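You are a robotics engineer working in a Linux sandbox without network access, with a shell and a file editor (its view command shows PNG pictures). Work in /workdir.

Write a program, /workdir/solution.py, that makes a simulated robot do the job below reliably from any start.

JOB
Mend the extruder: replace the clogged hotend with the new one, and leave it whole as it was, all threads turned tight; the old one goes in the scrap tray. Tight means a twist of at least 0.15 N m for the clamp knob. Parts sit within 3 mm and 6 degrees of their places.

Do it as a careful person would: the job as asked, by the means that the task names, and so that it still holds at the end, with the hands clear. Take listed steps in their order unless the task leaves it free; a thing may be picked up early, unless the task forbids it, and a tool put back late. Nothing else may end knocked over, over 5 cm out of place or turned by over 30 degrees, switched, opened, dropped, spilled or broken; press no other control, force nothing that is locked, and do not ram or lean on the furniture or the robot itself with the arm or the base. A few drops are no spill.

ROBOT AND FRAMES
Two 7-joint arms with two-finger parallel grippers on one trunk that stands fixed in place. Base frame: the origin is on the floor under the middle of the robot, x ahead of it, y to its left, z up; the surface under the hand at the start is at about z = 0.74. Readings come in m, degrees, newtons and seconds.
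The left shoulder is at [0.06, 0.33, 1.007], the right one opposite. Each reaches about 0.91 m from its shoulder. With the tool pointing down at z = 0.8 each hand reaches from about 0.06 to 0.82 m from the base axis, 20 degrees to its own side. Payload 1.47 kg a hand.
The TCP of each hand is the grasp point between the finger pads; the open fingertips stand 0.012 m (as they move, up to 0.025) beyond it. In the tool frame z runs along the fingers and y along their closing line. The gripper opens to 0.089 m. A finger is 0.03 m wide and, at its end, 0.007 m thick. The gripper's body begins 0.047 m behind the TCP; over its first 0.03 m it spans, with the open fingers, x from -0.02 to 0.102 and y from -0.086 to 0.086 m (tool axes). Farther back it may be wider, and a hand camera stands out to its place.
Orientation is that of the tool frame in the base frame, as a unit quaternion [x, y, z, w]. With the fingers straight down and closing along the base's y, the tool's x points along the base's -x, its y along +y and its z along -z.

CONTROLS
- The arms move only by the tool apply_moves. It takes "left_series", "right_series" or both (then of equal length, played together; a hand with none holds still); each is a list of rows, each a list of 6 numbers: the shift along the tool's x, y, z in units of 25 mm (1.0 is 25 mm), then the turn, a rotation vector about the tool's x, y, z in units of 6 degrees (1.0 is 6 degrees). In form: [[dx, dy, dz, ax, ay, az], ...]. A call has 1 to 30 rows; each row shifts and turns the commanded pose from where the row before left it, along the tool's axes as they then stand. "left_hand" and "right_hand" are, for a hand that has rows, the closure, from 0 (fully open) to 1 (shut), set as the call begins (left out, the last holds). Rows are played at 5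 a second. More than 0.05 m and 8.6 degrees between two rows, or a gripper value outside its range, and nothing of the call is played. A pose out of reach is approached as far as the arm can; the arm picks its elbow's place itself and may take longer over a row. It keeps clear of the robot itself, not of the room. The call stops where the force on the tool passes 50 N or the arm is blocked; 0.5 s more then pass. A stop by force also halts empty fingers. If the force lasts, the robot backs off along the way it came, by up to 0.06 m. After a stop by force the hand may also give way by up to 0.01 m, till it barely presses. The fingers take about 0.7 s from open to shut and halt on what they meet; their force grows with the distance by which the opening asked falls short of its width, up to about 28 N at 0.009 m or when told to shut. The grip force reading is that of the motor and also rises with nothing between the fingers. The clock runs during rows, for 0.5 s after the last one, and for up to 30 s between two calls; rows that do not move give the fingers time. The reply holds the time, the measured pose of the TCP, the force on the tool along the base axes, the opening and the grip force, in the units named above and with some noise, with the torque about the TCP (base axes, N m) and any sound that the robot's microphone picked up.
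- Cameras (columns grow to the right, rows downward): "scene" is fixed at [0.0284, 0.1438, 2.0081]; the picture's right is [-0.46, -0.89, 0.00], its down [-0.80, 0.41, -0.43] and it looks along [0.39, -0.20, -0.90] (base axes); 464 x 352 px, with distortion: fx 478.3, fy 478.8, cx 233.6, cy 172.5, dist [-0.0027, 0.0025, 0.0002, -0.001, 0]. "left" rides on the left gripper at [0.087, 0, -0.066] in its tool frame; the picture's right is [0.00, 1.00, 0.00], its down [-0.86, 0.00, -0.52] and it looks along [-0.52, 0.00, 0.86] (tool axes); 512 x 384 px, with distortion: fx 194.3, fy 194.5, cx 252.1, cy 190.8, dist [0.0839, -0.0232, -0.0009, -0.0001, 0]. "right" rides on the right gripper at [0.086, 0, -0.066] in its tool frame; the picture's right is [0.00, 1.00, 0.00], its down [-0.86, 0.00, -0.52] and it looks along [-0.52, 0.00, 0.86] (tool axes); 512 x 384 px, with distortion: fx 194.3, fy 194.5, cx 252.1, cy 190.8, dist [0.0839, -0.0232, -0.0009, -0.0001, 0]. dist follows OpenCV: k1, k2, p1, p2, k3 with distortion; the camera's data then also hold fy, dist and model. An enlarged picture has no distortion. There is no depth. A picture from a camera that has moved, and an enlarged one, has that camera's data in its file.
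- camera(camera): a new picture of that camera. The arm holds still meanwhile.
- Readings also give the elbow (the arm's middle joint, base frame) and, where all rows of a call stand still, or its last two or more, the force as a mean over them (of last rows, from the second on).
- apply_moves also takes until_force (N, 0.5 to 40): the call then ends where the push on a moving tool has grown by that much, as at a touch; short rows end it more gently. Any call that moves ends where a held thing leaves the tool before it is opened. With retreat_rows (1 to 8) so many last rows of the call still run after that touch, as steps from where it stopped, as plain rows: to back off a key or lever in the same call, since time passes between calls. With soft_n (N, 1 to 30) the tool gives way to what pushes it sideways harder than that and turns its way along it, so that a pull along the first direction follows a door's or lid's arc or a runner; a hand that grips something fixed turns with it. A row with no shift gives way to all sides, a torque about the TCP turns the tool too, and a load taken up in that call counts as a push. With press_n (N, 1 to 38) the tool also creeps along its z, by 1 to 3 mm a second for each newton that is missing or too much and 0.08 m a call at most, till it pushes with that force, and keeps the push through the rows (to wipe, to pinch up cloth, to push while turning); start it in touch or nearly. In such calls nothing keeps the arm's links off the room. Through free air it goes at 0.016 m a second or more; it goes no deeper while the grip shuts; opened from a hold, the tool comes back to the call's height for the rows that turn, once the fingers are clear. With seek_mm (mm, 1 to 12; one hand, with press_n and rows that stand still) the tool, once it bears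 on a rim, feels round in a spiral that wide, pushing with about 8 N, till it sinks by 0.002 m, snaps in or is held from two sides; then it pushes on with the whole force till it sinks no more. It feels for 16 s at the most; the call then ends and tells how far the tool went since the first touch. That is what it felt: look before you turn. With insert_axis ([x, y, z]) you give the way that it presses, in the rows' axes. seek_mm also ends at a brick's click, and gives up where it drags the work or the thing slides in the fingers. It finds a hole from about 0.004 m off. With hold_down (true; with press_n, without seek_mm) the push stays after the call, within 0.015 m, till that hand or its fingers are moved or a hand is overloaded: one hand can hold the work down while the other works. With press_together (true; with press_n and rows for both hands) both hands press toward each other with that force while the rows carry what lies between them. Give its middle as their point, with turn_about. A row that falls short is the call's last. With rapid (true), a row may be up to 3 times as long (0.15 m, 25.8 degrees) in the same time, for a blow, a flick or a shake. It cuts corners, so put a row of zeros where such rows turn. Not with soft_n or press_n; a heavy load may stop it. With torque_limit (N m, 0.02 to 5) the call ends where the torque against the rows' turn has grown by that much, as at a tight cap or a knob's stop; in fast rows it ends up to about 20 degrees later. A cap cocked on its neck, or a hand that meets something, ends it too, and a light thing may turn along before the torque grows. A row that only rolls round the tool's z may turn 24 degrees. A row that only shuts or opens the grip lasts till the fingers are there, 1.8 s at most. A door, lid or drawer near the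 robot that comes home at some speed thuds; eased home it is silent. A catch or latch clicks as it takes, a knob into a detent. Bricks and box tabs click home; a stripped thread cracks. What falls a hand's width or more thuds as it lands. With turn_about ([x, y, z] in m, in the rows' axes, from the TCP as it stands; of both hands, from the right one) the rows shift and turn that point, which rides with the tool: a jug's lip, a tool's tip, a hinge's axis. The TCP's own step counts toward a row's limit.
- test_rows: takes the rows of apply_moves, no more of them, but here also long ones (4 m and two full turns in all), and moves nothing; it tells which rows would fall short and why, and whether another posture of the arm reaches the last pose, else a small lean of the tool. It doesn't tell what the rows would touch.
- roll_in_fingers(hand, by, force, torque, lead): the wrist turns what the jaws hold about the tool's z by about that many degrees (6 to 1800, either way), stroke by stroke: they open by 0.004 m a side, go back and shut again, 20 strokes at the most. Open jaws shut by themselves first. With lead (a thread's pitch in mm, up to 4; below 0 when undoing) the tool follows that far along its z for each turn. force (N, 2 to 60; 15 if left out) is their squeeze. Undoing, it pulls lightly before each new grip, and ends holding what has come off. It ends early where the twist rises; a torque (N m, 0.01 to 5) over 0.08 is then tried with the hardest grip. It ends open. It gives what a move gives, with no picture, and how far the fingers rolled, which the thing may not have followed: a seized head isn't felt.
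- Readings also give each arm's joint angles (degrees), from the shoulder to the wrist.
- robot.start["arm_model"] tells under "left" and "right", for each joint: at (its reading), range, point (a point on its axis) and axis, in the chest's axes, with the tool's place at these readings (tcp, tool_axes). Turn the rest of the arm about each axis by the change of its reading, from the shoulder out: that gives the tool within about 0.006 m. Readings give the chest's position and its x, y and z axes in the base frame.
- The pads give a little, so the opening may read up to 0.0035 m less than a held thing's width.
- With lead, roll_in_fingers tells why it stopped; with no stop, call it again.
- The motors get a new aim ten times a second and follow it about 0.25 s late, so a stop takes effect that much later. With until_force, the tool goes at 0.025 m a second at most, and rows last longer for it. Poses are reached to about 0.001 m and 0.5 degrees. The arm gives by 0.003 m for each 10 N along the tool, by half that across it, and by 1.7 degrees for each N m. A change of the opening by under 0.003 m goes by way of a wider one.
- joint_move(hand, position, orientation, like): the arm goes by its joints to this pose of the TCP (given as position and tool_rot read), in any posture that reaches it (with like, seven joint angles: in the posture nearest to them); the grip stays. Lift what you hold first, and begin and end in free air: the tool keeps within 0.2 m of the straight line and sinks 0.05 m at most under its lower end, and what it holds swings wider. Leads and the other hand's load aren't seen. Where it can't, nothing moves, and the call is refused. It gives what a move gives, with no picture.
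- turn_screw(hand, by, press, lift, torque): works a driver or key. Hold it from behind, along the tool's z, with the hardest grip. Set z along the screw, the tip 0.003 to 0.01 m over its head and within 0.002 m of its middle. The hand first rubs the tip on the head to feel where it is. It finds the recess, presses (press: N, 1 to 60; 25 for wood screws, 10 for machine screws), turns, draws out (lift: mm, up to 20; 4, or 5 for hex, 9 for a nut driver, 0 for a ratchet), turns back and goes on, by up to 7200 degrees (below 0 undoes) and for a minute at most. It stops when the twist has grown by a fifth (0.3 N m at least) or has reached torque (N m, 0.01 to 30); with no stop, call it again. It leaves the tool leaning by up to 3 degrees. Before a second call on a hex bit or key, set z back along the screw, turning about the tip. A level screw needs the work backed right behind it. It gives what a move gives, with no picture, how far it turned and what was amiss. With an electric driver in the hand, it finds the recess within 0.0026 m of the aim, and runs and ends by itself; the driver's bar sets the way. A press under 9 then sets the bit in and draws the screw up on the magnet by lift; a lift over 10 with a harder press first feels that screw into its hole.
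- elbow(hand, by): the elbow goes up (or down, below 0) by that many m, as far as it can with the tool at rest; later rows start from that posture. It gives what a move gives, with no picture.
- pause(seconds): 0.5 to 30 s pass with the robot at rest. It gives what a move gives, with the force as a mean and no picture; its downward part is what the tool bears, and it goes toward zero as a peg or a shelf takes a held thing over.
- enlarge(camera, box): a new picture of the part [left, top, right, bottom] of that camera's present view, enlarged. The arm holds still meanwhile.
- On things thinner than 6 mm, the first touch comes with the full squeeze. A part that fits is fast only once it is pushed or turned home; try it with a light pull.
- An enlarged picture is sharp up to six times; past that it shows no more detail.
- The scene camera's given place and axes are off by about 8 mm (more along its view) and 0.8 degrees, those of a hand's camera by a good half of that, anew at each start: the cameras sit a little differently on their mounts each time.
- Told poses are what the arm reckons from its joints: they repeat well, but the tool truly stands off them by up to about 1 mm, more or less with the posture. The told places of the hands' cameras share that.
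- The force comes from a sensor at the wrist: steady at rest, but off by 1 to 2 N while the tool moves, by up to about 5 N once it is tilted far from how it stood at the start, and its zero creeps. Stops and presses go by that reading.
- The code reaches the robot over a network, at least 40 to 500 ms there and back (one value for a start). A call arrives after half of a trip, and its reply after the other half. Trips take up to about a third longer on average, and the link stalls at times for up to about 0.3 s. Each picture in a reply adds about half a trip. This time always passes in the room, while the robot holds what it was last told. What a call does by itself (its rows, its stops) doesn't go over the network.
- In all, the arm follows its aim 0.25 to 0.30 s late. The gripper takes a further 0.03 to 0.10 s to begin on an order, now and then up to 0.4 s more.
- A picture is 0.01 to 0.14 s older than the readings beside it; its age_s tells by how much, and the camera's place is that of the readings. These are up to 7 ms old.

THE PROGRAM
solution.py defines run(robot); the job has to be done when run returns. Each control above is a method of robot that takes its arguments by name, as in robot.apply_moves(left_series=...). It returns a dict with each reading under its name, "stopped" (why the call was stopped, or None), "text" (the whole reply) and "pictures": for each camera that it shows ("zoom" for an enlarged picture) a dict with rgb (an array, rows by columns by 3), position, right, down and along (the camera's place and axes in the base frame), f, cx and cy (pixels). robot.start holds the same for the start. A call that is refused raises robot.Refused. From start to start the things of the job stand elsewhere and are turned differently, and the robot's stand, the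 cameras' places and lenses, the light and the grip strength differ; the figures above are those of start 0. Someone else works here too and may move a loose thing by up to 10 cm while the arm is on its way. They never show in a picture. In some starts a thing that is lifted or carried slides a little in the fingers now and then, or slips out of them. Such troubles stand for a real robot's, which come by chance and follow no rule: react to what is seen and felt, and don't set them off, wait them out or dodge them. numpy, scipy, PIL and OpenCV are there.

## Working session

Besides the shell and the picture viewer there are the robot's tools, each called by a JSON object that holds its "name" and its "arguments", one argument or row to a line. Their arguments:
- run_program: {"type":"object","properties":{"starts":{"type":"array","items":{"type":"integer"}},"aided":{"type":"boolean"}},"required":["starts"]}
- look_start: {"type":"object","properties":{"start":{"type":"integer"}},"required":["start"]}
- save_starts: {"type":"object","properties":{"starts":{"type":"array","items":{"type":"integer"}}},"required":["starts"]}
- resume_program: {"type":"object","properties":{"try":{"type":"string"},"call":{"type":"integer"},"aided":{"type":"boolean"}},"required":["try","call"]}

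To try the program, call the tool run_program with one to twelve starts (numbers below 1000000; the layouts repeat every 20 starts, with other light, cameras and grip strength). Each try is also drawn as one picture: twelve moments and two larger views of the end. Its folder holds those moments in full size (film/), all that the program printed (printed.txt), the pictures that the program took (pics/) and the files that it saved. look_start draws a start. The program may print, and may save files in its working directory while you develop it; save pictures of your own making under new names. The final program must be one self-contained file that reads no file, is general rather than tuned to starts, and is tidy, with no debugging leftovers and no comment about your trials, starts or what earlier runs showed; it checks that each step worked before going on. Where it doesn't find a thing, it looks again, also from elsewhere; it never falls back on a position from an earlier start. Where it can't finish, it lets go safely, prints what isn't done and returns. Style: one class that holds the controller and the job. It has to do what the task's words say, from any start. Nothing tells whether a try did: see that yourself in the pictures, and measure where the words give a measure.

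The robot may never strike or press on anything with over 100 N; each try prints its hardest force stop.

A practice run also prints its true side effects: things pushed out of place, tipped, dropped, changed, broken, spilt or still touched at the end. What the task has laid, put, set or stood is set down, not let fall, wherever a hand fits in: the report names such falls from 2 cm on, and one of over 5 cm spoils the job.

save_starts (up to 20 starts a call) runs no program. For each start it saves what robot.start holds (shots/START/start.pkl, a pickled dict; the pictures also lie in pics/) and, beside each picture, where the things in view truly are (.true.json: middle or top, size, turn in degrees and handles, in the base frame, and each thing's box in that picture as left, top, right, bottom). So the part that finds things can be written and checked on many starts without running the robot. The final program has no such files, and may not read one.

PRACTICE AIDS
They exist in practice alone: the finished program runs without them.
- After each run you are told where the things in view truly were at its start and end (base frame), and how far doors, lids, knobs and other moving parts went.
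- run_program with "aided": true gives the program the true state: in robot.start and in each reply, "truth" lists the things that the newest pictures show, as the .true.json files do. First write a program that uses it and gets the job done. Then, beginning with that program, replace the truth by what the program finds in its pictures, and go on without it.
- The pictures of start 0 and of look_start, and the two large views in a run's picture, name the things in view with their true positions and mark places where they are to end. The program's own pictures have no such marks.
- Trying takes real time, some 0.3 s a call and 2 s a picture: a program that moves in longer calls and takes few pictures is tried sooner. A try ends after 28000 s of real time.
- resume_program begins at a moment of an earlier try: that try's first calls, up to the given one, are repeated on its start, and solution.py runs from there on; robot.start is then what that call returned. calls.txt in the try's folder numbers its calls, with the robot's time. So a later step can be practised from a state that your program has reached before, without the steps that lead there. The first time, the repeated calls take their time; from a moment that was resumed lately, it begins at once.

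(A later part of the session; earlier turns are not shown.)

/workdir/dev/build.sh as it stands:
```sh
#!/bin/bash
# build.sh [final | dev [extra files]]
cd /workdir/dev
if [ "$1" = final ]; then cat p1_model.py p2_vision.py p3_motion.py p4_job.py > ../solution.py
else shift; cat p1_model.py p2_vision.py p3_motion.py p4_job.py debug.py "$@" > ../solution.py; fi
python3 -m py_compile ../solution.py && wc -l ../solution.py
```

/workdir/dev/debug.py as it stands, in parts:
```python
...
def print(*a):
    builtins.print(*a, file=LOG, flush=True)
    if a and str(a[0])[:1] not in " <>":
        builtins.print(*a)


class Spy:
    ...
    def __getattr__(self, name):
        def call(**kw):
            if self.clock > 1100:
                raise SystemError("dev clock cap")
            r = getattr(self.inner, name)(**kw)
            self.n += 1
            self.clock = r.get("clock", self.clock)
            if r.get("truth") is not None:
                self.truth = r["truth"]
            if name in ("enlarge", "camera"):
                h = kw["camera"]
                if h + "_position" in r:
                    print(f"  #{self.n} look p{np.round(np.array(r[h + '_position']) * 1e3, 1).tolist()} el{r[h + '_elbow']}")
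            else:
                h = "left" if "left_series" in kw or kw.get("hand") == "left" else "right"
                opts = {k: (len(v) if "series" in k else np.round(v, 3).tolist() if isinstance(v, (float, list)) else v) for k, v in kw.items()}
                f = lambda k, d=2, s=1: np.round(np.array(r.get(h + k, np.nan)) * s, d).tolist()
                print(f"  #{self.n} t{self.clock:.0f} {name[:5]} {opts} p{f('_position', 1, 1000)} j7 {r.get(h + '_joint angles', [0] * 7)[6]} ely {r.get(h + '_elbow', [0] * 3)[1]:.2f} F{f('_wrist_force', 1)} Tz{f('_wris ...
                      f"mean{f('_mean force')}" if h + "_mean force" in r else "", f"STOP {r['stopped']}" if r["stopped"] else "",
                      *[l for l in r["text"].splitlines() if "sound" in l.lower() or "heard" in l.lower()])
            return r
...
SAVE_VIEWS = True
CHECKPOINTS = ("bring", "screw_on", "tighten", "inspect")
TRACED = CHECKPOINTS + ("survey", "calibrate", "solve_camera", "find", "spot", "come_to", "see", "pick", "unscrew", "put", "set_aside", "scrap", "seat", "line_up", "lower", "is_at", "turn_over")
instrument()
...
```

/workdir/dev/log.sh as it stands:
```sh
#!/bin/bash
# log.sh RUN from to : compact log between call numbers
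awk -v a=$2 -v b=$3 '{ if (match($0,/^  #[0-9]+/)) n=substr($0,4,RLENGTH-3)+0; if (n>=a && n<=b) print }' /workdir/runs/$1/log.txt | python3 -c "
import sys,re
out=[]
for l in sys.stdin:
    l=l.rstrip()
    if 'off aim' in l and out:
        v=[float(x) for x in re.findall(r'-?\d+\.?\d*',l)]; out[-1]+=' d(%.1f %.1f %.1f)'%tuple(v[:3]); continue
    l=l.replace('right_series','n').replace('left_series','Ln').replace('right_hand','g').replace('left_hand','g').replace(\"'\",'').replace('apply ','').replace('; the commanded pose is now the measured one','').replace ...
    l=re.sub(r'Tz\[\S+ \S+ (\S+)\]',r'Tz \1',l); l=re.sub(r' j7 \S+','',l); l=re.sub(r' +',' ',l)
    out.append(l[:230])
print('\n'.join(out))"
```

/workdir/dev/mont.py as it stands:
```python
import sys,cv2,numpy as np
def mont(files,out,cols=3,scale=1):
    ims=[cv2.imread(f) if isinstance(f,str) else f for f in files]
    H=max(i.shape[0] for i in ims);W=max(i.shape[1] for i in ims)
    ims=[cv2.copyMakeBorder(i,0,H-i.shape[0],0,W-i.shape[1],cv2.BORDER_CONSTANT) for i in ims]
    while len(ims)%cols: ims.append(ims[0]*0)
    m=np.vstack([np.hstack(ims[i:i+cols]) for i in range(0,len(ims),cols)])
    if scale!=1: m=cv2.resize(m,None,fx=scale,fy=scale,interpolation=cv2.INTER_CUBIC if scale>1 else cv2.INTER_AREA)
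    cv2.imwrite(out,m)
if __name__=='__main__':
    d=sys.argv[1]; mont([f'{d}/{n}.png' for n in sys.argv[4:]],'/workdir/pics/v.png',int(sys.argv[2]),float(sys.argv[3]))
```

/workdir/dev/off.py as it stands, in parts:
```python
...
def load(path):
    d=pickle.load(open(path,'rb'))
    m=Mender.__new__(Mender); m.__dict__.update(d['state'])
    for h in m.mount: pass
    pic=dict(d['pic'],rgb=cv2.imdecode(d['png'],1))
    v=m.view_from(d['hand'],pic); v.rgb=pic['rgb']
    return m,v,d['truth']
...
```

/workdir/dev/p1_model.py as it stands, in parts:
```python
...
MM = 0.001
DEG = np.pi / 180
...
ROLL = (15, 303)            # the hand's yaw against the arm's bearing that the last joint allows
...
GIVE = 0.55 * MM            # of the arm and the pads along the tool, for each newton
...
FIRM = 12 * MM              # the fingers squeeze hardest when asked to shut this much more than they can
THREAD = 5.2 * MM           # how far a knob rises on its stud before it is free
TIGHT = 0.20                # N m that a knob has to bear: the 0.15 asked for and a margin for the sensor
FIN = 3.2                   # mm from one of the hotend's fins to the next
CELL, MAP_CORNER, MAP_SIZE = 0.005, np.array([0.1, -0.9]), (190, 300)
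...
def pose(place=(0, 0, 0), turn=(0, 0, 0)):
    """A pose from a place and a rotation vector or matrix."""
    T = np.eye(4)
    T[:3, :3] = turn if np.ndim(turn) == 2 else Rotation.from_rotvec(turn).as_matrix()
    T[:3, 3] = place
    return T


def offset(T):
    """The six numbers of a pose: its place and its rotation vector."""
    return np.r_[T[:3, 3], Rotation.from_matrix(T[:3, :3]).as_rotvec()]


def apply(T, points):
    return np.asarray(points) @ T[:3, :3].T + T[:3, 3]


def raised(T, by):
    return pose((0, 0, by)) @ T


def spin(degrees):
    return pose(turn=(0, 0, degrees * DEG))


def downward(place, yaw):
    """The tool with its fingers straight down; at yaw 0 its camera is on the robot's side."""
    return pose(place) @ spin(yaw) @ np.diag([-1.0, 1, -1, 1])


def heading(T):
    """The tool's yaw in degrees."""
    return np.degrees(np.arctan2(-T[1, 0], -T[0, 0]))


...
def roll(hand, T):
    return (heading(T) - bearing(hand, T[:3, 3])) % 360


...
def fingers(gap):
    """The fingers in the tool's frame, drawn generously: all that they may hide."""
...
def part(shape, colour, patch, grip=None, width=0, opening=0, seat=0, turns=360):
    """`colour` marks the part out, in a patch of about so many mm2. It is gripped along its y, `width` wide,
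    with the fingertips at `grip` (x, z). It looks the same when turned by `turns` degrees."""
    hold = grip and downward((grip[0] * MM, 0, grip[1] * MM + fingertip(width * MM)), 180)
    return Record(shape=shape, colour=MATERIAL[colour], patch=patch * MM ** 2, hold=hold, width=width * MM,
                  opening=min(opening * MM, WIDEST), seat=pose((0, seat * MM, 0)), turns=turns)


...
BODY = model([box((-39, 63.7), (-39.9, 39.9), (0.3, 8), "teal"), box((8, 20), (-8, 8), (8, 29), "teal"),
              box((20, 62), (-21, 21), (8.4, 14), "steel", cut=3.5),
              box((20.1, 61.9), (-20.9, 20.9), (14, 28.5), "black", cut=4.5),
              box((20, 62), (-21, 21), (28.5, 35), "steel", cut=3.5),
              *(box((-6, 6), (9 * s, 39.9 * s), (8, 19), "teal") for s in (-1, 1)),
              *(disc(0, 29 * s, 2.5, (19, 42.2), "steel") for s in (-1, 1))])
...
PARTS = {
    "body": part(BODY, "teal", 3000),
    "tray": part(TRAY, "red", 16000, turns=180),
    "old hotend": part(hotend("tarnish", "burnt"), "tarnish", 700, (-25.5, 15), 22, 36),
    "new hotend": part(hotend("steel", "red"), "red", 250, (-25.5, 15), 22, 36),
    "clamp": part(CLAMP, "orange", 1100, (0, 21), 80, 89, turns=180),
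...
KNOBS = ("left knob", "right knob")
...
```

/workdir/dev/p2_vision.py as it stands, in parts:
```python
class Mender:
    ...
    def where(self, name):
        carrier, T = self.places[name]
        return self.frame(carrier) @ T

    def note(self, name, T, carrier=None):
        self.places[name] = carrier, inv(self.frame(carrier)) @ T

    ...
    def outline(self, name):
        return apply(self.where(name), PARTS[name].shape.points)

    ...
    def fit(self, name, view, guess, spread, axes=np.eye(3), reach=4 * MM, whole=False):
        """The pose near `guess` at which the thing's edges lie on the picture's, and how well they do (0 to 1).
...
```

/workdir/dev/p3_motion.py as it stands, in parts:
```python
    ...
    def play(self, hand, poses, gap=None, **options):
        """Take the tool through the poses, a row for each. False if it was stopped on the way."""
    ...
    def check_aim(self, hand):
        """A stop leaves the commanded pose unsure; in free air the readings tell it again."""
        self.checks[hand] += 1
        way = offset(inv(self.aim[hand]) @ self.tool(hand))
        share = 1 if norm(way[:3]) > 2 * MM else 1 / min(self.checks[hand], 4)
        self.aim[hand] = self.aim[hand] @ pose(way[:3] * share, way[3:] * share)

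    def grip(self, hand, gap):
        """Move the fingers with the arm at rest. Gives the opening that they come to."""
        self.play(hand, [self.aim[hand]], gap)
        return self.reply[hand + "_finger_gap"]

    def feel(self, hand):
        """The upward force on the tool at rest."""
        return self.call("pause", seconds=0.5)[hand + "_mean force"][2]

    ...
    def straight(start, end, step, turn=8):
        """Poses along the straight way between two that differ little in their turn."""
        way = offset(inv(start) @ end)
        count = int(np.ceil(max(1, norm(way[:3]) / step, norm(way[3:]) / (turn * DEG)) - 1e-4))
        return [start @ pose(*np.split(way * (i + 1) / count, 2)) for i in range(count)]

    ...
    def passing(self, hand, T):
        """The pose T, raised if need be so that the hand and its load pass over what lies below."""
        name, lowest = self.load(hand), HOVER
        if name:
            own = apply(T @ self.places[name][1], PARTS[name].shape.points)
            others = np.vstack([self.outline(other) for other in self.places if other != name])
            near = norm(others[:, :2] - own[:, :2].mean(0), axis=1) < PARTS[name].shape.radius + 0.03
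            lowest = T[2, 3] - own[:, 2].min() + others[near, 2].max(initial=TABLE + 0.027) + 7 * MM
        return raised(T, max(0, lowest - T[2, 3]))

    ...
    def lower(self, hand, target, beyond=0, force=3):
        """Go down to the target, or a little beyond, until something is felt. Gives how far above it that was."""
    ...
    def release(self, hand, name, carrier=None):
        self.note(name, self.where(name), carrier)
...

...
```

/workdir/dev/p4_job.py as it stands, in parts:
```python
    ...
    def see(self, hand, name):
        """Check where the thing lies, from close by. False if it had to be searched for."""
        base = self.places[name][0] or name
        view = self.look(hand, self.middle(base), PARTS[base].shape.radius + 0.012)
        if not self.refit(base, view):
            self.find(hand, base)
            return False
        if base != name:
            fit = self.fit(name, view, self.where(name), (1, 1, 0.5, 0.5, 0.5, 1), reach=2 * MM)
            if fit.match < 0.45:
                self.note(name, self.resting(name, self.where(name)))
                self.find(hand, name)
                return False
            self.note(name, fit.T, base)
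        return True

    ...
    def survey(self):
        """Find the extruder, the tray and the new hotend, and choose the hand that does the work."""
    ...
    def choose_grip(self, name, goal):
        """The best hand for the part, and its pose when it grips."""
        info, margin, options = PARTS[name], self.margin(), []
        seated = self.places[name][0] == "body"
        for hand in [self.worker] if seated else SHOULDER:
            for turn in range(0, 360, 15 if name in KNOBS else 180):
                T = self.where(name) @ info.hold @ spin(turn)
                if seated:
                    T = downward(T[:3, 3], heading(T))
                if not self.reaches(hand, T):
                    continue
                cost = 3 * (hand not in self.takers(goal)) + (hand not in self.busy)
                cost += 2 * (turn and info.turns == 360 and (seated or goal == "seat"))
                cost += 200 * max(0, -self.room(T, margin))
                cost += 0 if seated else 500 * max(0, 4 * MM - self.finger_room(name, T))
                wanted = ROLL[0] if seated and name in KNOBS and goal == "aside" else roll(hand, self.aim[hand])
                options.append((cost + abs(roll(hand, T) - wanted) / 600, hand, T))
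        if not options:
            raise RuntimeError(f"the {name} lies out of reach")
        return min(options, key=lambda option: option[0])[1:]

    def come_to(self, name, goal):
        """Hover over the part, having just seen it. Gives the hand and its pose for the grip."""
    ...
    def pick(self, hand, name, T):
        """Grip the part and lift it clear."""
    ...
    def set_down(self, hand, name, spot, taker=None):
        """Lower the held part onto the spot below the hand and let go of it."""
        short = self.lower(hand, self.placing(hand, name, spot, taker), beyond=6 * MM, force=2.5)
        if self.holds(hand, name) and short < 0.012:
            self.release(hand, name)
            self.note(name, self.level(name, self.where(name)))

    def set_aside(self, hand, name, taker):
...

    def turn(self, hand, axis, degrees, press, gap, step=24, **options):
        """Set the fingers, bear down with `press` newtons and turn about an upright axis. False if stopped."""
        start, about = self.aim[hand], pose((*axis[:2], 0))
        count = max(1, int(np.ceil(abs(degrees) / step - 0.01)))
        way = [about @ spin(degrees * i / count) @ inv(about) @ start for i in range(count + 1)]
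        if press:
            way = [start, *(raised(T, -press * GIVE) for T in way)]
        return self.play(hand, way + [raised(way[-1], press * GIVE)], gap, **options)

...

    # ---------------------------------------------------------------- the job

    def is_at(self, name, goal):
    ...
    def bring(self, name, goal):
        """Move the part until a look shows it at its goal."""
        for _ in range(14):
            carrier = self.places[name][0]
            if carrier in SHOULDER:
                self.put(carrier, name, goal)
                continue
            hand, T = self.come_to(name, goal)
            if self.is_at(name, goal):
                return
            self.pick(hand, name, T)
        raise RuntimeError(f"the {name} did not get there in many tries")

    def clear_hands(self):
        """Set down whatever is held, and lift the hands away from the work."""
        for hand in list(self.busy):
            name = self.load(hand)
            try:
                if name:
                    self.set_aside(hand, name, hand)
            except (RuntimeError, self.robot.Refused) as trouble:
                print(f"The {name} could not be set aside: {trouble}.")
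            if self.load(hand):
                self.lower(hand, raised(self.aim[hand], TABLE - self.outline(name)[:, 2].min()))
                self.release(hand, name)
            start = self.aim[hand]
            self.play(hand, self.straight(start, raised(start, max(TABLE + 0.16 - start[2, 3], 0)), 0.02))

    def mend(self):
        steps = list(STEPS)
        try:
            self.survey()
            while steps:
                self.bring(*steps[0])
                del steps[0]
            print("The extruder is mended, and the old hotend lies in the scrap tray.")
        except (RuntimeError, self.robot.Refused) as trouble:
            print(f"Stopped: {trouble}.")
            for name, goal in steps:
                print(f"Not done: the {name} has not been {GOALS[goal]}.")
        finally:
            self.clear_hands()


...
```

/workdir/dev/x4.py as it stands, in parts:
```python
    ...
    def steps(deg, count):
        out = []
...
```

```bash
cd /workdir; cat > dev/exp.py <<'EOF'
import sys,re,ast
for run in sys.argv[1:]:
    print('==',run)
    for l in open(f'/workdir/runs/{run}/log.txt'):
        if l.startswith(' T '):
            tag=l[3:l.index('[')]; t=ast.literal_eval(l[l.index('['):]); b=[x for x in t if x[0]=='e'][0]
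            import math
            ks=sorted([x for x in t if x[0]=='c'],key=lambda k:-((k[2][0]-b[2][0])*-math.cos(math.radians(b[1]))+(k[2][1]-b[2][1])*-math.sin(math.radians(b[1]))))
            print('   T',tag,'body',b[1],'rel',[(k[1]-b[1]+180)%360-180 for k in ks])
        elif l.startswith(' E '): print(l.rstrip()[:200].replace('stopped in ','').replace('the torque grew by the amount asked','TQ').replace('; the commanded pose is now the measured one',''))
EOF
python3 dev/exp.py 009_start0 009_start1 009_start7 009_start9; dev/log.sh 009_start7 3 24
```

```text
== 009_start0
   T start  body -122.0 rel [0.0, 0.0]
 E press 12.93 z 815.0 gap 0.0224
 E 12/7 11/0 12/10 12/9 12/8 12/10 12/17 12/19 12/15 12/12 13/20 12/17 11/18 11/19 10/22 11/12 10/19 11/21 12/16 11/18 10/21 11/21 z 814.1
   T P12  body -133.0 rel [-30.0, 0.0]
 E press 13.4 z 815.3 gap 0.0224
 E 12/-19 11/-21 11/-17 11/-15 11/-13 10/-15 11/-12 10/-17 11/-11 11/-10 10/-11 8/5 9/-9 9/-10 8/-7 9/-9 z 814.5
   T undone  body -131.0 rel [-4.0, 0.0]
 E press 14.73 z 815.0 gap 0.0227
 E 14/8 12/7 12/5 11/7 12/8 12/8 11/7 11/8 12/8 11/13 9/12 10/13 9/13 9/12 9/16 9/13 10/17 11/18 10/14 10/15 9/20 9/18 z 813.1
   T P15  body -141.0 rel [-25.0, 0.0]
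 E press 12.58 z 816.2 gap 0.0227
 E 14/-19 12/-20 11/-13 11/-13 12/-8 11/-13 12/-11 11/-14 11/-8 11/-10 11/-10 11/-7 11/-7 11/-5 11/-7 12/-6 z 815.2
   T undone  body -142.0 rel [3.0, 0.0]
 E press 16.12 z 815.2 gap 0.0227
 E 18/2 18/9 18/7 18/7 17/6 15/8 16/-1 15/8 13/2 13/8 13/8 13/6 13/12 12/11 13/11 13/15 13/12 10/12 10/13 11/17 11/17 12/16 z 811.7
   T P18  body -144.0 rel [-23.0, 0.0]
 E press 14.47 z 816.1 gap 0.0227
 E 13/-14 14/-14 13/-17 11/-13 12/-8 10/-12 11/-9 11/-9 9/-5 8/-8 9/-17 9/-14 9/-12 10/-9 10/-11 9/-11 z 814.1
   T undone  body -145.0 rel [-8.0, 0.0]
 E press 10.78 z 814.7 gap 0.0227
 E limit row 17 (right hand): TQ -0/-5 338.35880274905503
   T cont P13  body -144.0 rel [-8.0, -17.0]
 E press 13.75 z 814.7 gap 0.0224
 E 11/-13 11/-17 12/-11 11/-8 11/-10 10/-2 11/-3 11/-6 10/-6 11/-6 9/-6 10/-5 10/-4 10/-4 10/-3 10/-3 z 814.7
   T undone  body -144.0 rel [-8.0, 16.0]
 E press 16.21 z 815.6 gap 0.0221
 E limit row 25 (right hand): TQ 2/-1 324.6304238514264
   T cont P16  body -144.0 rel [-8.0, -15.0]
 E press 14.9 z 814.8 gap 0.0221
 E 14/-13 15/-12 14/-15 15/-8 13/-10 13/-5 13/-7 13/-7 13/-5 13/-6 13/-3 12/-4 12/-3 14/-1 12/-1 13/-2 z 814.0
   T undone  body -143.0 rel [-8.0, 16.0]
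== 009_start1
   T start  body -160.0 rel [0.0, 0.0]
 E press 11.88 z 816.3 gap 0.0228
 E 12/7 10/7 11/8 11/9 11/9 11/11 10/11 10/8 10/9 10/3 10/11 10/9 9/8 8/14 9/13 9/15 8/18 8/16 9/18 9/14 9/16 9/18 z 814.6
   T P12  body -167.0 rel [-23.0, 0.0]
 E press 13.68 z 815.6 gap 0.0228
 E 13/-15 12/-18 12/-16 12/-13 12/-14 12/-10 12/-11 12/-12 11/-11 12/-7 12/-6 12/-7 12/-9 12/-1 12/-4 12/-3 z 815.3
   T undone  body -166.0 rel [4.0, 0.0]
 E press 14.35 z 816.5 gap 0.0228
 E 14/5 14/5 14/7 14/9 14/7 14/9 14/10 13/10 12/12 12/12 12/6 12/11 12/6 11/9 10/13 10/13 10/15 10/17 11/15 10/17 10/20 10/14 z 814.4
   T P15  body -168.0 rel [-22.0, 0.0]
 E press 14.3 z 815.8 gap 0.0228
 E 14/-11 13/-13 11/-15 12/-12 12/-18 12/-10 12/-12 12/-16 12/-9 12/-8 12/-11 12/-9 12/-6 12/-9 12/-2 12/-4 z 815.1
   T undone  body -167.0 rel [4.0, 0.0]
 E press 17.67 z 816.1 gap 0.0228
 E 17/-4 18/6 17/7 17/6 16/11 17/8 17/8 16/10 15/9 14/10 14/10 13/9 13/8 12/12 12/10 13/15 13/14 11/14 12/15 12/14 12/18 12/21 z 812.9
   T P18  body -168.0 rel [-22.0, 0.0]
 E press 13.26 z 815.8 gap 0.0228
 E 13/-11 12/-14 12/-17 12/-13 12/-13 11/-9 12/-12 12/-7 12/-7 12/-12 12/-7 12/-7 12/-5 12/-5 12/-6 12/-3 z 815.6
   T undone  body -168.0 rel [6.0, 0.0]
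 E press 12.07 z 815.1 gap 0.0228
 E limit row 13 (right hand): TQ 1/-3 -17.28333421729039
   T cont P13  body -168.0 rel [6.0, -16.0]
 E press 14.69 z 815.7 gap 0.0223
 E 14/-13 14/-9 14/-12 14/-10 14/-10 14/-6 15/-6 14/-5 15/-6 14/-5 13/-5 14/-2 13/-5 13/-5 13/-2 11/-3 z 815.3
   T undone  body -168.0 rel [6.0, 16.0]
 E press 16.06 z 815.4 gap 0.0221
 E limit row 26 (right hand): TQ 1/-5 -36.168924373195864
   T cont P16  body -167.0 rel [6.0, -17.0]
 E press 14.83 z 815.1 gap 0.0223
 E 14/-10 14/-11 14/-13 14/-10 13/-7 13/-7 12/-7 13/-5 12/-6 13/-4 12/-5 12/-3 12/-4 11/-4 12/-4 11/-4 z 814.8
   T undone  body -166.0 rel [6.0, 15.0]
== 009_start7
   T start  body -27.0 rel [0.0, 0.0]
 E press 12.36 z 815.9 gap 0.0228
 E 12/8 12/8 11/8 10/7 11/10 11/6 11/6 12/9 9/14 8/9 9/16 9/14 9/17 8/15 9/17 9/19 9/15 9/19 9/18 9/14 9/16 8/17 z 814.2
   T P12  body -34.0 rel [-24.0, 0.0]
 E press 14.5 z 815.6 gap 0.0228
 E 14/-14 15/-16 14/-12 14/-9 14/-13 12/-15 12/-10 12/-6 12/-9 12/-9 12/-8 11/-6 12/-6 11/-5 12/-5 11/-2 z 814.5
   T undone  body -33.0 rel [2.0, 0.0]
 E press 15.58 z 815.5 gap 0.0228
 E 14/6 15/1 14/6 15/8 12/11 12/9 13/14 13/11 13/10 13/12 12/14 12/10 12/10 10/1 10/14 11/14 10/15 11/16 10/16 11/19 9/17 10/18 z 813.2
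   T P15  body -36.0 rel [-22.0, 0.0]
 E press 13.87 z 815.4 gap 0.0228
 E 12/-12 13/-14 11/-12 12/-12 11/-13 10/-10 10/-12 10/-8 10/-9 10/-5 10/-5 10/-3 9/-4 9/-5 10/-4 10/0 z 814.7
   T undone  body -37.0 rel [5.0, 0.0]
 E press 18.67 z 815.8 gap 0.0228
 E 18/8 18/8 18/10 16/9 16/11 16/13 16/11 16/7 16/13 15/17 15/12 15/13 15/13 13/15 13/12 14/6 14/12 12/15 12/14 12/17 12/20 12/23 z 813.0
   T P18  body -38.0 rel [-21.0, 0.0]
 E press 14.08 z 815.5 gap 0.0228
 E 13/-12 13/-12 12/-14 12/-11 12/-10 12/-9 11/-7 10/-9 10/-11 10/-5 10/-6 10/-4 9/-5 10/-7 10/-6 10/-2 z 814.9
   T undone  body -38.0 rel [6.0, 0.0]
 E press 12.77 z 815.6 gap 0.0228
 E limit row 18 (right hand): TQ 1/-4 -23.547554358036194
   T cont P13  body -39.0 rel [6.0, -18.0]
 E press 14.36 z 815.8 gap 0.0224
 E 14/-11 13/-7 13/-10 13/-11 13/-12 13/-9 13/-8 11/0 11/-5 11/-4 12/-3 12/-3 11/-1 11/-3 11/-2 11/-1 z 815.2
   T undone  body -38.0 rel [6.0, 13.0]
 E press 15.07 z 815.6 gap 0.0224
 E limit row 23 (right hand): TQ 0/-2 -33.43979659735126
   T cont P16  body -38.0 rel [6.0, -15.0]
 E press 13.91 z 816.7 gap 0.0221
 E 13/-7 13/-9 13/-11 10/-6 10/-7 11/-7 11/-6 11/-8 10/-4 11/-3 11/1 10/-3 10/-3 10/-2 11/-2 10/-3 z 816.2
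   T undone  body -37.0 rel [6.0, 15.0]
== 009_start9
   T start  body -89.0 rel [0.0, 0.0]
 E press 11.7 z 815.0 gap 0.0227
 E 11/0 11/7 11/9 11/11 11/8 11/11 11/16 12/12 11/9 11/13 11/16 12/11 10/11 10/9 9/15 9/16 9/19 9/17 9/18 9/19 8/21 10/17 z 813.6
   T P12  body -94.0 rel [-24.0, 0.0]
 E press 13.59 z 815.2 gap 0.0227
 E 14/-15 12/-11 12/-8 12/-9 11/-7 11/-8 11/-9 11/-4 10/-12 9/-12 10/-11 10/-15 10/-13 10/-9 10/-6 10/-7 z 813.3
   T undone  body -94.0 rel [-9.0, 0.0]
 E press 14.26 z 815.0 gap 0.0221
 E 14/10 14/8 13/15 13/17 13/16 14/16 14/18 13/23 13/18 13/21 12/22 12/23 12/12 12/15 12/25 12/24 12/18 12/20 11/21 12/19 11/24 12/18 z 813.8
   T P15  body -110.0 rel [-32.0, 0.0]
 E press 12.77 z 815.0 gap 0.0224
 E 13/-16 13/-16 13/-16 13/-13 13/-14 14/-15 13/-10 13/-16 13/-12 12/-18 13/-8 13/-8 13/-9 13/-4 11/-8 12/-6 z 814.5
   T undone  body -109.0 rel [-5.0, 0.0]
 E press 16.71 z 815.7 gap 0.0227
 E 17/4 17/4 17/3 16/9 15/12 16/11 16/15 14/13 15/13 14/12 14/14 15/20 14/14 15/13 14/20 14/14 14/24 14/24 14/24 13/22 13/24 13/26 z 812.4
   T P18  body -114.0 rel [-30.0, 0.0]
 E press 13.38 z 815.5 gap 0.0227
 E 13/-19 14/-19 12/-16 11/-16 11/-10 12/-13 11/-10 11/-9 10/-9 10/-7 10/-4 10/-16 9/-11 9/-16 10/-11 10/-13 z 813.2
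   T undone  body -112.0 rel [-22.0, 0.0]
 E press 12.34 z 814.7 gap 0.0224
 E limit row 14 (right hand): TQ 0/-4 -17.78658411132534
   T cont P13  body -111.0 rel [-22.0, -16.0]
 E press 14.18 z 814.9 gap 0.0227
 E 13/-12 13/-9 14/-9 12/-10 12/-8 12/-10 11/-7 12/-7 12/-10 11/-8 12/-2 11/-7 11/-6 11/-4 12/-3 11/-2 z 813.3
   T undone  body -110.0 rel [-23.0, 3.0]
 E press 15.5 z 815.0 gap 0.0224
 E limit row 17 (right hand): TQ 0/1 -23.699043266391783
   T cont P16  body -110.0 rel [-23.0, -20.0]
 E press 13.56 z 814.7 gap 0.0227
 E 13/-10 13/-3 13/0 13/-11 10/-10 11/-11 12/-10 11/-9 11/-7 11/-6 11/-4 11/-8 11/-6 11/-5 11/-2 11/-3 z 813.4
   T undone  body -110.0 rel [-22.0, 2.0]
 #7 t10 {Ln: 13} p[349.9 419.6 1050.4] ely 0.38 F[-0.1 -0.2 0.0] Tz 0.0 gap88.7/0.0 d(-0.1 -0.4 0.4)
 #8 t15 {rapid: True n: 22} p[624.2 -150.2 940.3] ely -0.27 F[-0.1 -0.4 0.1] Tz 0.0 gap88.7/0.0 d(0.1 -0.9 0.3)
 #9 t18 joint {hand: right position: [0.624 -0.149 0.94] like: [77.759 30.0 -60.0 88.2 30.0 67.0 117.6] orientation: [-0.483 0.876 0.0 0.0]} p[623.8 -149.6 940.3] ely -0.16 F[-0.1 -0.2 0.1] Tz 0.0 gap88.7/0.0
 #10 t19 {g: 0.0 rapid: True n: 4} p[616.6 -155.1 859.7] ely -0.14 F[-0.2 -0.1 0.0] Tz 0.0 gap88.7/0.0 d(0.3 0.3 -0.3)
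 fit(0.2s) body #11: edge 0.90 cover 0.85 [616.7 -162.6 742.0 | 63.3 -0.9 0.3]
 fit(0.1s) body #11: edge 0.88 cover 0.85 [616.6 -162.6 742.0 | 63.4 -0.8 0.3]
 #13 t23 {g: 0.0 rapid: True n: 8} p[610.7 -135.9 838.5] ely -0.16 F[-0.2 -0.1 0.4] Tz 0.0 gap88.7/0.0 d(0.7 0.1 0.5)
 fit(0.1s) body #14: edge 0.88 cover 0.81 [614.5 -166.0 742.3 | 63.3 0.3 1.1]
 fit(0.1s) body #14: edge 0.87 cover 0.81 [614.5 -166.0 742.3 | 63.3 0.3 1.1]
 #16 t28 {g: 0.0 rapid: True n: 8} p[635.9 -143.6 837.7] ely -0.20 F[-0.5 -0.4 -0.1] Tz 0.01 gap88.7/0.0 d(-0.5 -0.6 -0.3)
 fit(0.1s) body #17: edge 0.89 cover 0.86 [618.2 -168.1 743.0 | 63.4 0.0 -0.1]
 fit(0.1s) body #17: edge 0.89 cover 0.86 [618.2 -168.1 743.0 | 63.4 0.1 -0.2]
 #19 t32 {g: 0.0 rapid: True n: 8} p[629.5 -164.8 859.8] ely -0.24 F[0.3 -0.2 0.3] Tz 0.0 gap88.7/0.0 d(-0.2 0.2 -0.2)
 fit(0.1s) body #20: edge 0.94 cover 0.92 [620.1 -165.2 742.5 | 63.5 -0.6 -0.1]
 fit(0.1s) body #20: edge 0.94 cover 0.92 [620.1 -165.2 742.5 | 63.5 -0.6 -0.1]
> solve_camera right (after call 21)
< solve_camera 0.0002341591052488824
 T start [(e -27.0 [0.623 -0.154]) (c -27.0 [0.592 -0.153]) (c -27.0 [0.644 -0.179])]
> come_to left knob seat (after call 22)
 #23 t36 {g: 0.606 n: 3} p[591.1 -152.6 838.4] ely -0.24 F[-0.1 -0.3 0.0] Tz 0.0 gap35.4/0.0 d(-0.2 -0.1 0.4)
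> see right left knob (after call 23)
 fit(0.1s) body #24: edge 0.98 cover 0.90 [617.6 -166.0 740.0 | 63.3 -0.0 -0.0]
 fit(0.0s) left knob #24: edge 0.76 cover 0.94 [591.6 -153.4 740.1 | 63.2 -0.0 0.1]
< see True
```

```bash
cd /workdir/dev; cat > t7.py <<'EOF'
from off import *
for run in sys.argv[1:]:
  for p in sorted(glob.glob(f'/workdir/runs/{run}/v*r.pkl'))[:22]:
    d=pickle.load(open(p,'rb')); s=d['state']; pic=d['pic']; r=s['reply']
    if 'right' not in s['mount']: continue
    told=pose(pic['position'],Rotation.from_matrix(np.c_[pic['right'],pic['down'],pic['along']]).as_matrix())
    tool=pose(r['right_position'],Rotation.from_quat(r['right_tool_rot']).as_matrix())
    T=told@inv(s['mount']['right'].T)
    print(p[-9:-4],'pic-reading',np.round((T-tool)[:3,3]*1e3,2),np.round(offset(T@inv(tool))[3:]/DEG,2),'pic-aim',np.round((T-s['aim']['right'])[:3,3]*1e3,2), pic['position'], np.round(pic['along'],4))
EOF
python3 t7.py 007_start3; python3 t7.py 008_start1 | head -12
```

```text
v000r pic-reading [0. 0. 0.] [-0. -0. -0.] pic-aim [0. 0. 0.] [ 0.308  -0.3604  1.13  ] [ 0.5164  0.0013 -0.8564]
v001r pic-reading [-0.08 -0.23  0.13] [-0.01 -0.02 -0.01] pic-aim [-0.08 -0.23  0.13] [ 0.3079 -0.3606  1.1301] [ 0.5167  0.001  -0.8561]
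v002r pic-reading [-0.1  -0.23 -0.  ] [-0.    0.   -0.02] pic-aim [-0.1  -0.23 -0.  ] [ 0.3079 -0.3606  1.13  ] [ 0.5164  0.0011 -0.8564]
v009r pic-reading [ 0.32 -0.79  0.17] [-0.02 -0.02  0.08] pic-aim [ 0.34 -0.97  0.07] [ 0.4847 -0.2498  0.9252] [ 0.4227  0.2979 -0.856 ]
v010r pic-reading [ 0.32 -0.91  0.15] [-0.04 -0.02  0.08] pic-aim [ 0.33 -1.1   0.05] [ 0.4847 -0.2499  0.9252] [ 0.4226  0.2976 -0.8561]
v012r pic-reading [ 1.1  -0.42  0.06] [-0.16 -0.02 -0.02] pic-aim [ 1.   -0.09 -0.04] [ 0.6011 -0.2464  0.9032] [-0.2984  0.4209 -0.8566]
v013r pic-reading [ 1.21 -0.41  0.06] [-0.16 -0.02 -0.04] pic-aim [ 1.12 -0.08 -0.04] [ 0.6012 -0.2464  0.9032] [-0.2983  0.421  -0.8566]
v015r pic-reading [0.65 0.99 0.22] [-0.03 -0.15 -0.08] pic-aim [0.61 0.43 0.42] [ 0.6463 -0.1272  0.9035] [-0.4197 -0.303  -0.8556]
v016r pic-reading [0.64 0.99 0.23] [-0.03 -0.14 -0.09] pic-aim [0.6  0.43 0.43] [ 0.6463 -0.1272  0.9035] [-0.4198 -0.303  -0.8555]
v018r pic-reading [ 0.1   0.7  -0.01] [ 0.09 -0.05  0.02] pic-aim [ 0.27 -0.04  0.39] [ 0.5126 -0.1298  0.9255] [ 0.3024 -0.4198 -0.8557]
v019r pic-reading [-0.02  0.69 -0.11] [ 0.09 -0.04  0.01] pic-aim [ 0.14 -0.05  0.29] [ 0.5125 -0.1298  0.9254] [ 0.3022 -0.4198 -0.8558]
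v021r pic-reading [ 0.16 -0.29  0.26] [-0.06  0.08  0.07] pic-aim [ 0.7  -0.48  0.46] [ 0.5165 -0.2259  0.9037] [ 0.3807  0.3484 -0.8566]
v045r pic-reading [-0.17 -0.03  0.55] [ 0.05 -0.01  0.05] pic-aim [ 0.85 -0.8   0.35] [ 0.5398 -0.0305  0.872 ] [ 0.4009 -0.3326 -0.8536]
v049r pic-reading [0.01 0.66 0.45] [ 0.05 -0.    0.04] pic-aim [-0.55 -0.22  0.35] [ 0.5393 -0.0301  0.9031] [ 0.4008 -0.3327 -0.8536]
v051r pic-reading [ 0.4  -0.2   0.07] [-0.03  0.    0.09] pic-aim [-0.21 -0.82  0.37] [ 0.4641 -0.2534  0.9034] [ 0.3833  0.3486 -0.8553]
v075r pic-reading [-0.16  0.26  0.2 ] [0.04 0.08 0.09] pic-aim [-0.88 -0.26  0.  ] [ 0.3849 -0.1629  0.8714] [ 0.3904 -0.3441 -0.8539]
v079r pic-reading [-0.43  0.39 -0.13] [ 0.05  0.01 -0.05] pic-aim [ 0.1   0.9  -0.13] [ 0.386  -0.162   0.9029] [ 0.3839 -0.3478 -0.8553]
v081r pic-reading [1.31 0.03 0.23] [-0.11 -0.06  0.09] pic-aim [ 1.48  0.45 -0.27] [ 0.589  -0.2318  0.9028] [-0.2837  0.4331 -0.8556]
v086r pic-reading [1.45 0.19 0.19] [-0.1  -0.04  0.12] pic-aim [ 1.08  0.34 -0.15] [ 0.468  -0.1836  0.8766] [-0.4094  0.3179 -0.8551]
v090r pic-reading [ 1.5  -0.08  0.06] [-0.06 -0.09  0.02] pic-aim [ 1.94 -0.7   0.36] [ 0.4688 -0.1843  0.9034] [-0.4087  0.3183 -0.8553]
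v092r pic-reading [ 0.82 -0.08 -0.13] [-0.09 -0.03  0.09] pic-aim [ 1.03 -1.54 -0.73] [ 0.608  -0.2551  0.9022] [-0.3093  0.4169 -0.8547]
v097r pic-reading [ 1.43 -0.19  0.18] [-0.04 -0.06  0.09] pic-aim [ 0.58 -0.93 -0.11] [ 0.5226 -0.3965  0.8562] [-0.1951  0.4791 -0.8558]
v000r pic-reading [0. 0. 0.] [-0.  0. -0.] pic-aim [0. 0. 0.] [ 0.3625 -0.4313  1.0938] [ 5.154e-01  4.000e-04 -8.570e-01]
v001r pic-reading [-0.2 -0.4 -0. ] [-0.02  0.   -0.05] pic-aim [-0.2 -0.4 -0. ] [ 0.3623 -0.4316  1.0938] [ 5.154e-01 -4.000e-04 -8.570e-01]
v002r pic-reading [-0.21 -0.27 -0.01] [-0.01  0.   -0.04] pic-aim [-0.21 -0.27 -0.01] [ 0.3623 -0.4315  1.0938] [ 5.153e-01 -1.000e-04 -8.570e-01]
v009r pic-reading [-0.68 -0.12 -0.15] [ 0.03 -0.04 -0.06] pic-aim [-0.96  0.42 -0.85] [ 0.5466 -0.3201  0.9246] [ 0.4659  0.2191 -0.8573]
v010r pic-reading [-0.74 -0.46 -0.12] [ 0.03 -0.07 -0.08] pic-aim [-1.01  0.08 -0.82] [ 0.5465 -0.3204  0.9246] [ 0.4664  0.2189 -0.8571]
v012r pic-reading [-0.84 -0.71  0.2 ] [ 0.2   0.03 -0.04] pic-aim [-1.2  -1.25 -0.8 ] [ 0.6603 -0.342   0.9024] [-0.2193  0.4686 -0.8558]
v013r pic-reading [-0.83 -0.68  0.47] [ 0.19  0.01 -0.1 ] pic-aim [-1.2  -1.22 -0.53] [ 0.6602 -0.342   0.9027] [-0.2184  0.4687 -0.856 ]
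v015r pic-reading [ 0.03 -1.32  0.17] [ 0.1   0.27 -0.07] pic-aim [-0.36 -1.42 -0.23] [ 0.7262 -0.2427  0.9032] [-0.4703 -0.21   -0.8572]
v016r pic-reading [-0.   -1.37  0.17] [ 0.09  0.27 -0.12] pic-aim [-0.39 -1.47 -0.23] [ 0.7262 -0.2428  0.9032] [-0.4704 -0.2098 -0.8571]
v018r pic-reading [ 0.25 -0.27 -0.14] [-0.01  0.08 -0.04] pic-aim [ 0.19 -0.7  -0.74] [ 0.6025 -0.2191  0.9248] [ 0.21   -0.4691 -0.8578]
v019r pic-reading [ 0.3  -0.22 -0.11] [-0.03  0.08 -0.08] pic-aim [ 0.24 -0.65 -0.71] [ 0.6026 -0.219   0.9248] [ 0.2097 -0.4696 -0.8576]
v021r pic-reading [-0.39  0.04 -0.35] [ 0.04  0.04 -0.03] pic-aim [-0.36 -0.09 -0.15] [ 0.5452 -0.3254  0.9252] [ 0.4677  0.2177 -0.8566]
```

```bash
cd /workdir/dev; cat > ed.py <<'EOF'
def sub(path, old, new):
    path='/workdir/dev/'+path
    s=open(path).read()
    assert s.count(old)==1, (path, old[:60], s.count(old))
    open(path,'w').write(s.replace(old,new))
def between(path, a, b, new):
    path='/workdir/dev/'+path
    s=open(path).read()
    assert s.count(a)==1, (path,a,s.count(a))
    i=s.index(a); j=s.index(b,i+1)
    open(path,'w').write(s[:i]+new+s[j:])
EOF
python3 - <<'EOF'
from ed import *
between('p4_job.py','    def turn(self, hand','    # ---------------------------------------------------------------- the job','''    def stroke(self, hand, axis, wrist, press, gap, **options):
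        """Grip, bear down so that the extruder stays put, and turn about an upright axis. False if stopped."""
        start, about = self.aim[hand], pose((*axis[:2], 0))
        degrees = wrist - roll(hand, start)
        count = int(abs(degrees) / 24.01) + 1
        way = [about @ spin(degrees * i / count) @ inv(about) @ start for i in range(count + 1)]
        return self.play(hand, [start] * 3 + [raised(T, -press * GIVE) for T in way] + way[-1:], gap, **options)

    def wind(self, hand, name, wrist, place):
        """Let go of the knob, and roll the wrist to where the next stroke begins, with the TCP at this place."""
        start = self.aim[hand]
        centred, degrees = downward(place, heading(start)), wrist - roll(hand, start)
        count = int(abs(degrees) / 24.01) + 1
        way = [centred @ spin(-degrees * (i + 1) / count) for i in range(count)]
        self.play(hand, [start, start, *self.straight(start, centred, 0.01), *way], PARTS[name].opening)
        self.check_aim(hand)

    def unscrew(self, hand, name):
        """Undo the knob between the open fingers. True once it is held and has come free."""
        width, place = PARTS[name].width, self.aim[hand][:3, 3]
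        self.tight.discard(name)
        for count in range(13):
            self.wind(hand, name, ROLL[0], place)
            unloaded = self.feel(hand) if count >= 7 else None
            self.stroke(hand, place, ROLL[1], 2.5 if count else 11, width - FIRM)
            if abs(self.reply[hand + "_finger_gap"] - width) > 4 * MM:
                break
            if unloaded is not None:
                start = self.aim[hand]
                self.play(hand, [raised(start, 2.5 * MM)])
                free = unloaded - self.feel(hand) < 1.2
                self.play(hand, [start])
                if free:
                    return True
        self.grip(hand, PARTS[name].opening)
        return False

    def screw_on(self, hand, name):
        """Start the knob with a light grip, run it down its stud, and tighten it."""
        width = PARTS[name].width
        place = (self.where("body") @ PARTS[name].seat @ PARTS[name].hold)[:3, 3] + (0, 0, 2.5 * MM)
        for count in range(13):
            press, squeeze = (7, FIRM) if count else (3, 4 * MM)
            stopped = not self.stroke(hand, place, ROLL[0], press, width - squeeze, torque_limit=0.08)
            if abs(self.reply[hand + "_finger_gap"] - width) > 4 * MM or stopped and self.tighten(hand, name, place):
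                break
            self.wind(hand, name, ROLL[1], place)
        self.grip(hand, PARTS[name].opening)

    def tighten(self, hand, name, place):
        """Turn the knob on step by step, reading the twist that it bears at rest. False if it is still loose."""
        self.wind(hand, name, np.clip(roll(hand, self.aim[hand]), ROLL[0] + 110, ROLL[1]), place)
        zero, twists = self.reply[hand + "_wrist_torque"][2], []
        self.grip(hand, PARTS[name].width - FIRM)
        for count in range(32):
            lack = BEAR - self.reply[hand + "_wrist_force"][2]
            room = self.tool(hand)[2, 3] > place[2] - 4 * MM
            self.play(hand, [raised(self.aim[hand], -0.8 * GIVE * (lack if room else min(lack, 0))) @ spin(3 * (count > 0))])
            twists.append(self.reply[hand + "_wrist_torque"][2] - zero)
            if count >= 3 and np.mean(twists[-4:]) >= TIGHT + 0.05 or count == 8 and np.mean(twists[-6:]) < 0.04:
                break
        twist = np.convolve(twists, np.ones(4) / 4, "valid").max()
        self.play(hand, [raised(self.aim[hand], self.reply[hand + "_wrist_force"][2] * GIVE)])
        if twist > TIGHT + 0.02:
            self.tight.add(name)
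            print(f"The {name} bears a twist of {twist:.2f} N m.")
        return twist > TIGHT / 2

''')
sub('p1_model.py','''TIGHT = 0.20                # N m that a knob has to bear: the 0.15 asked for and a margin for the sensor
''','''TIGHT = 0.15                # N m that a knob has to bear
BEAR = 14                   # N on a knob: enough to keep the extruder from turning along, yet the fingers hold
''')
sub('p1_model.py','''part(BODY, "teal", 3000)''','''part(BODY, "teal", 3000, (-33, 23), 46, 62)''')
sub('p4_job.py','''            fit = self.fit(name, view, self.where(name), (1, 1, 0.5, 0.5, 0.5, 1), reach=2 * MM)
''','''            fit = self.fit(name, view, self.where(name), (0.5, 0.5, 2, 1, 1, 1), reach=3 * MM)
''')
sub('p4_job.py','''            if self.is_at(name, goal):
                return
            self.pick(hand, name, T)
''','''            if self.is_at(name, goal):
                return
            if name not in KNOBS or goal != "seat" or self.places[name][0] != "body":
                self.pick(hand, name, T)
            elif self.lower(hand, T, force=4) < 2 * MM:
                self.screw_on(hand, name)
''')
sub('p4_job.py','''    def clear_hands(self):
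''','''    def put_back(self, stand):
        """Turning the knobs drags the extruder round a little: slide it back, unless someone has moved it."""
        for _ in range(3):
            hand, T = self.come_to("body", "seat")
            way = offset(inv(self.where("body")) @ stand)
            if norm(way[:2]) > 0.035 or norm(way[:2]) < 3 * MM and abs(way[5]) < 3 * DEG:
                return
            if self.lower(hand, T, force=4) < 2 * MM:
                self.grip(hand, PARTS["body"].width - FIRM)
                start = self.aim[hand]
                self.note("body", self.where("body"), hand)
                self.play(hand, self.straight(start, stand @ inv(self.where("body")) @ start, 4 * MM, 4), until_force=10)
                self.release(hand, "body")

    def clear_hands(self):
''')
sub('p4_job.py','''            self.survey()
            while steps:
                self.bring(*steps[0])
                del steps[0]
''','''            self.survey()
            stand = self.where("body")
            while steps:
                self.bring(*steps[0])
                del steps[0]
            self.put_back(stand)
''')
sub('p4_job.py','''            for turn in range(0, 360, 15 if name in KNOBS else 180):''','''            for turn in range(0, 360, 15 if name in KNOBS else 180):''')
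sub('p4_job.py','''(seated or goal == "seat"))''','''(seated or goal == "seat") and name != "body")''')
sub('p3_motion.py','''        others = np.vstack([self.outline(other) for other in self.places if other != name])
        x, y, z = apply(inv(T), others).T
''','''        others = [self.outline(other) for other, (carrier, _) in self.places.items() if name not in (other, carrier)]
        x, y, z = apply(inv(T), np.vstack(others)).T
''')
sub('debug.py','"turn_over")','"put_back")')
sub('debug.py','''            if name in ("enlarge", "camera"):
                h = kw["camera"]
                if h + "_position" in r:
                    print(f"  #{self.n} look p{np.round(np.array(r[h + '_position']) * 1e3, 1).tolist()} el{r[h + '_elbow']}")
            else:
''','''            if name not in ("enlarge", "camera"):
''')
sub('debug.py','''CHECKPOINTS = ("bring", "screw_on", "tighten", "inspect")''','''CHECKPOINTS = ("bring", "screw_on", "tighten")''')
EOF
grep -h "joint" ../runs/009_start[019]/log.txt | cut -c1-260; for r in ../runs/009_start*; do grep -o "ely [-0-9.]*" $r/log.txt | awk '{print $2}' | sort -n | sed -n '1p;4p' | tr '\n' ' '; echo; done; ./build.sh dev
```

```text
  #9 t10 joint {'hand': 'right', 'position': [0.459, -0.14, 0.94], 'like': [-94.573, -30.0, 120.0, 124.6, 30.0, 61.7, 102.6], 'orientation': [-0.54, 0.841, 0.0, 0.0]} p[459.3, -140.0, 939.6] j7 122.7 ely -0.23 F[0.0, 0.3, 0.0] Tz[-0.04, 0.0, 0.0] gap89.0/0.0  
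  #9 t13 joint {'hand': 'right', 'position': [0.635, -0.279, 0.94], 'like': [65.074, 30.0, -60.0, 91.7, 30.0, 70.9, 138.5], 'orientation': [-0.383, 0.924, 0.0, 0.0]} p[634.5, -278.8, 939.9] j7 121.6 ely -0.22 F[0.3, -0.2, -0.1] Tz[0.02, 0.03, -0.01] gap88.8/0.
  #9 t10 joint {'hand': 'right', 'position': [0.698, -0.14, 0.94], 'like': [-103.405, -30.0, 120.0, 56.7, 30.0, 85.3, 104.2], 'orientation': [-0.474, 0.88, 0.0, 0.0]} p[699.0, -140.0, 940.7] j7 122.4 ely -0.19 F[-0.2, -0.1, 0.0] Tz[0.02, -0.04, 0.01] gap89.0/0
-0.36 -0.30 
-0.41 -0.28 
-0.27 -0.23 
-0.21 -0.19 
1290 ../solution.py
```

```bash
cd /workdir/dev; python3 - <<'EOF'
from ed import *
sub('p4_job.py','''            press, squeeze = (7, FIRM) if count else (3, 4 * MM)
            stopped = not self.stroke(hand, place, ROLL[0], press, width - squeeze, torque_limit=0.08)
''','''            press, squeeze = (3, 4 * MM) if self.load(hand) else (7, FIRM)
            stopped = not self.stroke(hand, place, ROLL[0], press, width - squeeze, torque_limit=0.08)
            self.places[name] = "body", PARTS[name].seat
''')
sub('p4_job.py','''        for count in range(13):
            press, squeeze''','''        for _ in range(13):
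            press, squeeze''')
sub('p4_job.py','''            self.grip(hand, PARTS[name].opening)
        self.places[name] = "body", PARTS[name].seat
''','''            self.release(hand, name)
            self.places[name] = "body", PARTS[name].seat
''')
sub('p4_job.py','''            if name not in KNOBS or goal != "seat" or self.places[name][0] != "body":
                self.pick(hand, name, T)
            elif self.lower(hand, T, force=4) < 2 * MM:
                self.screw_on(hand, name)
''','''            loose = name in KNOBS and goal == "seat" and self.places[name][0] == "body" and name not in self.tight
            if not loose:
                self.pick(hand, name, T)
            elif self.lower(hand, T, force=4) < 2 * MM:
                self.screw_on(hand, name)
''')
EOF
./build.sh dev
```

```text
1292 ../solution.py
```

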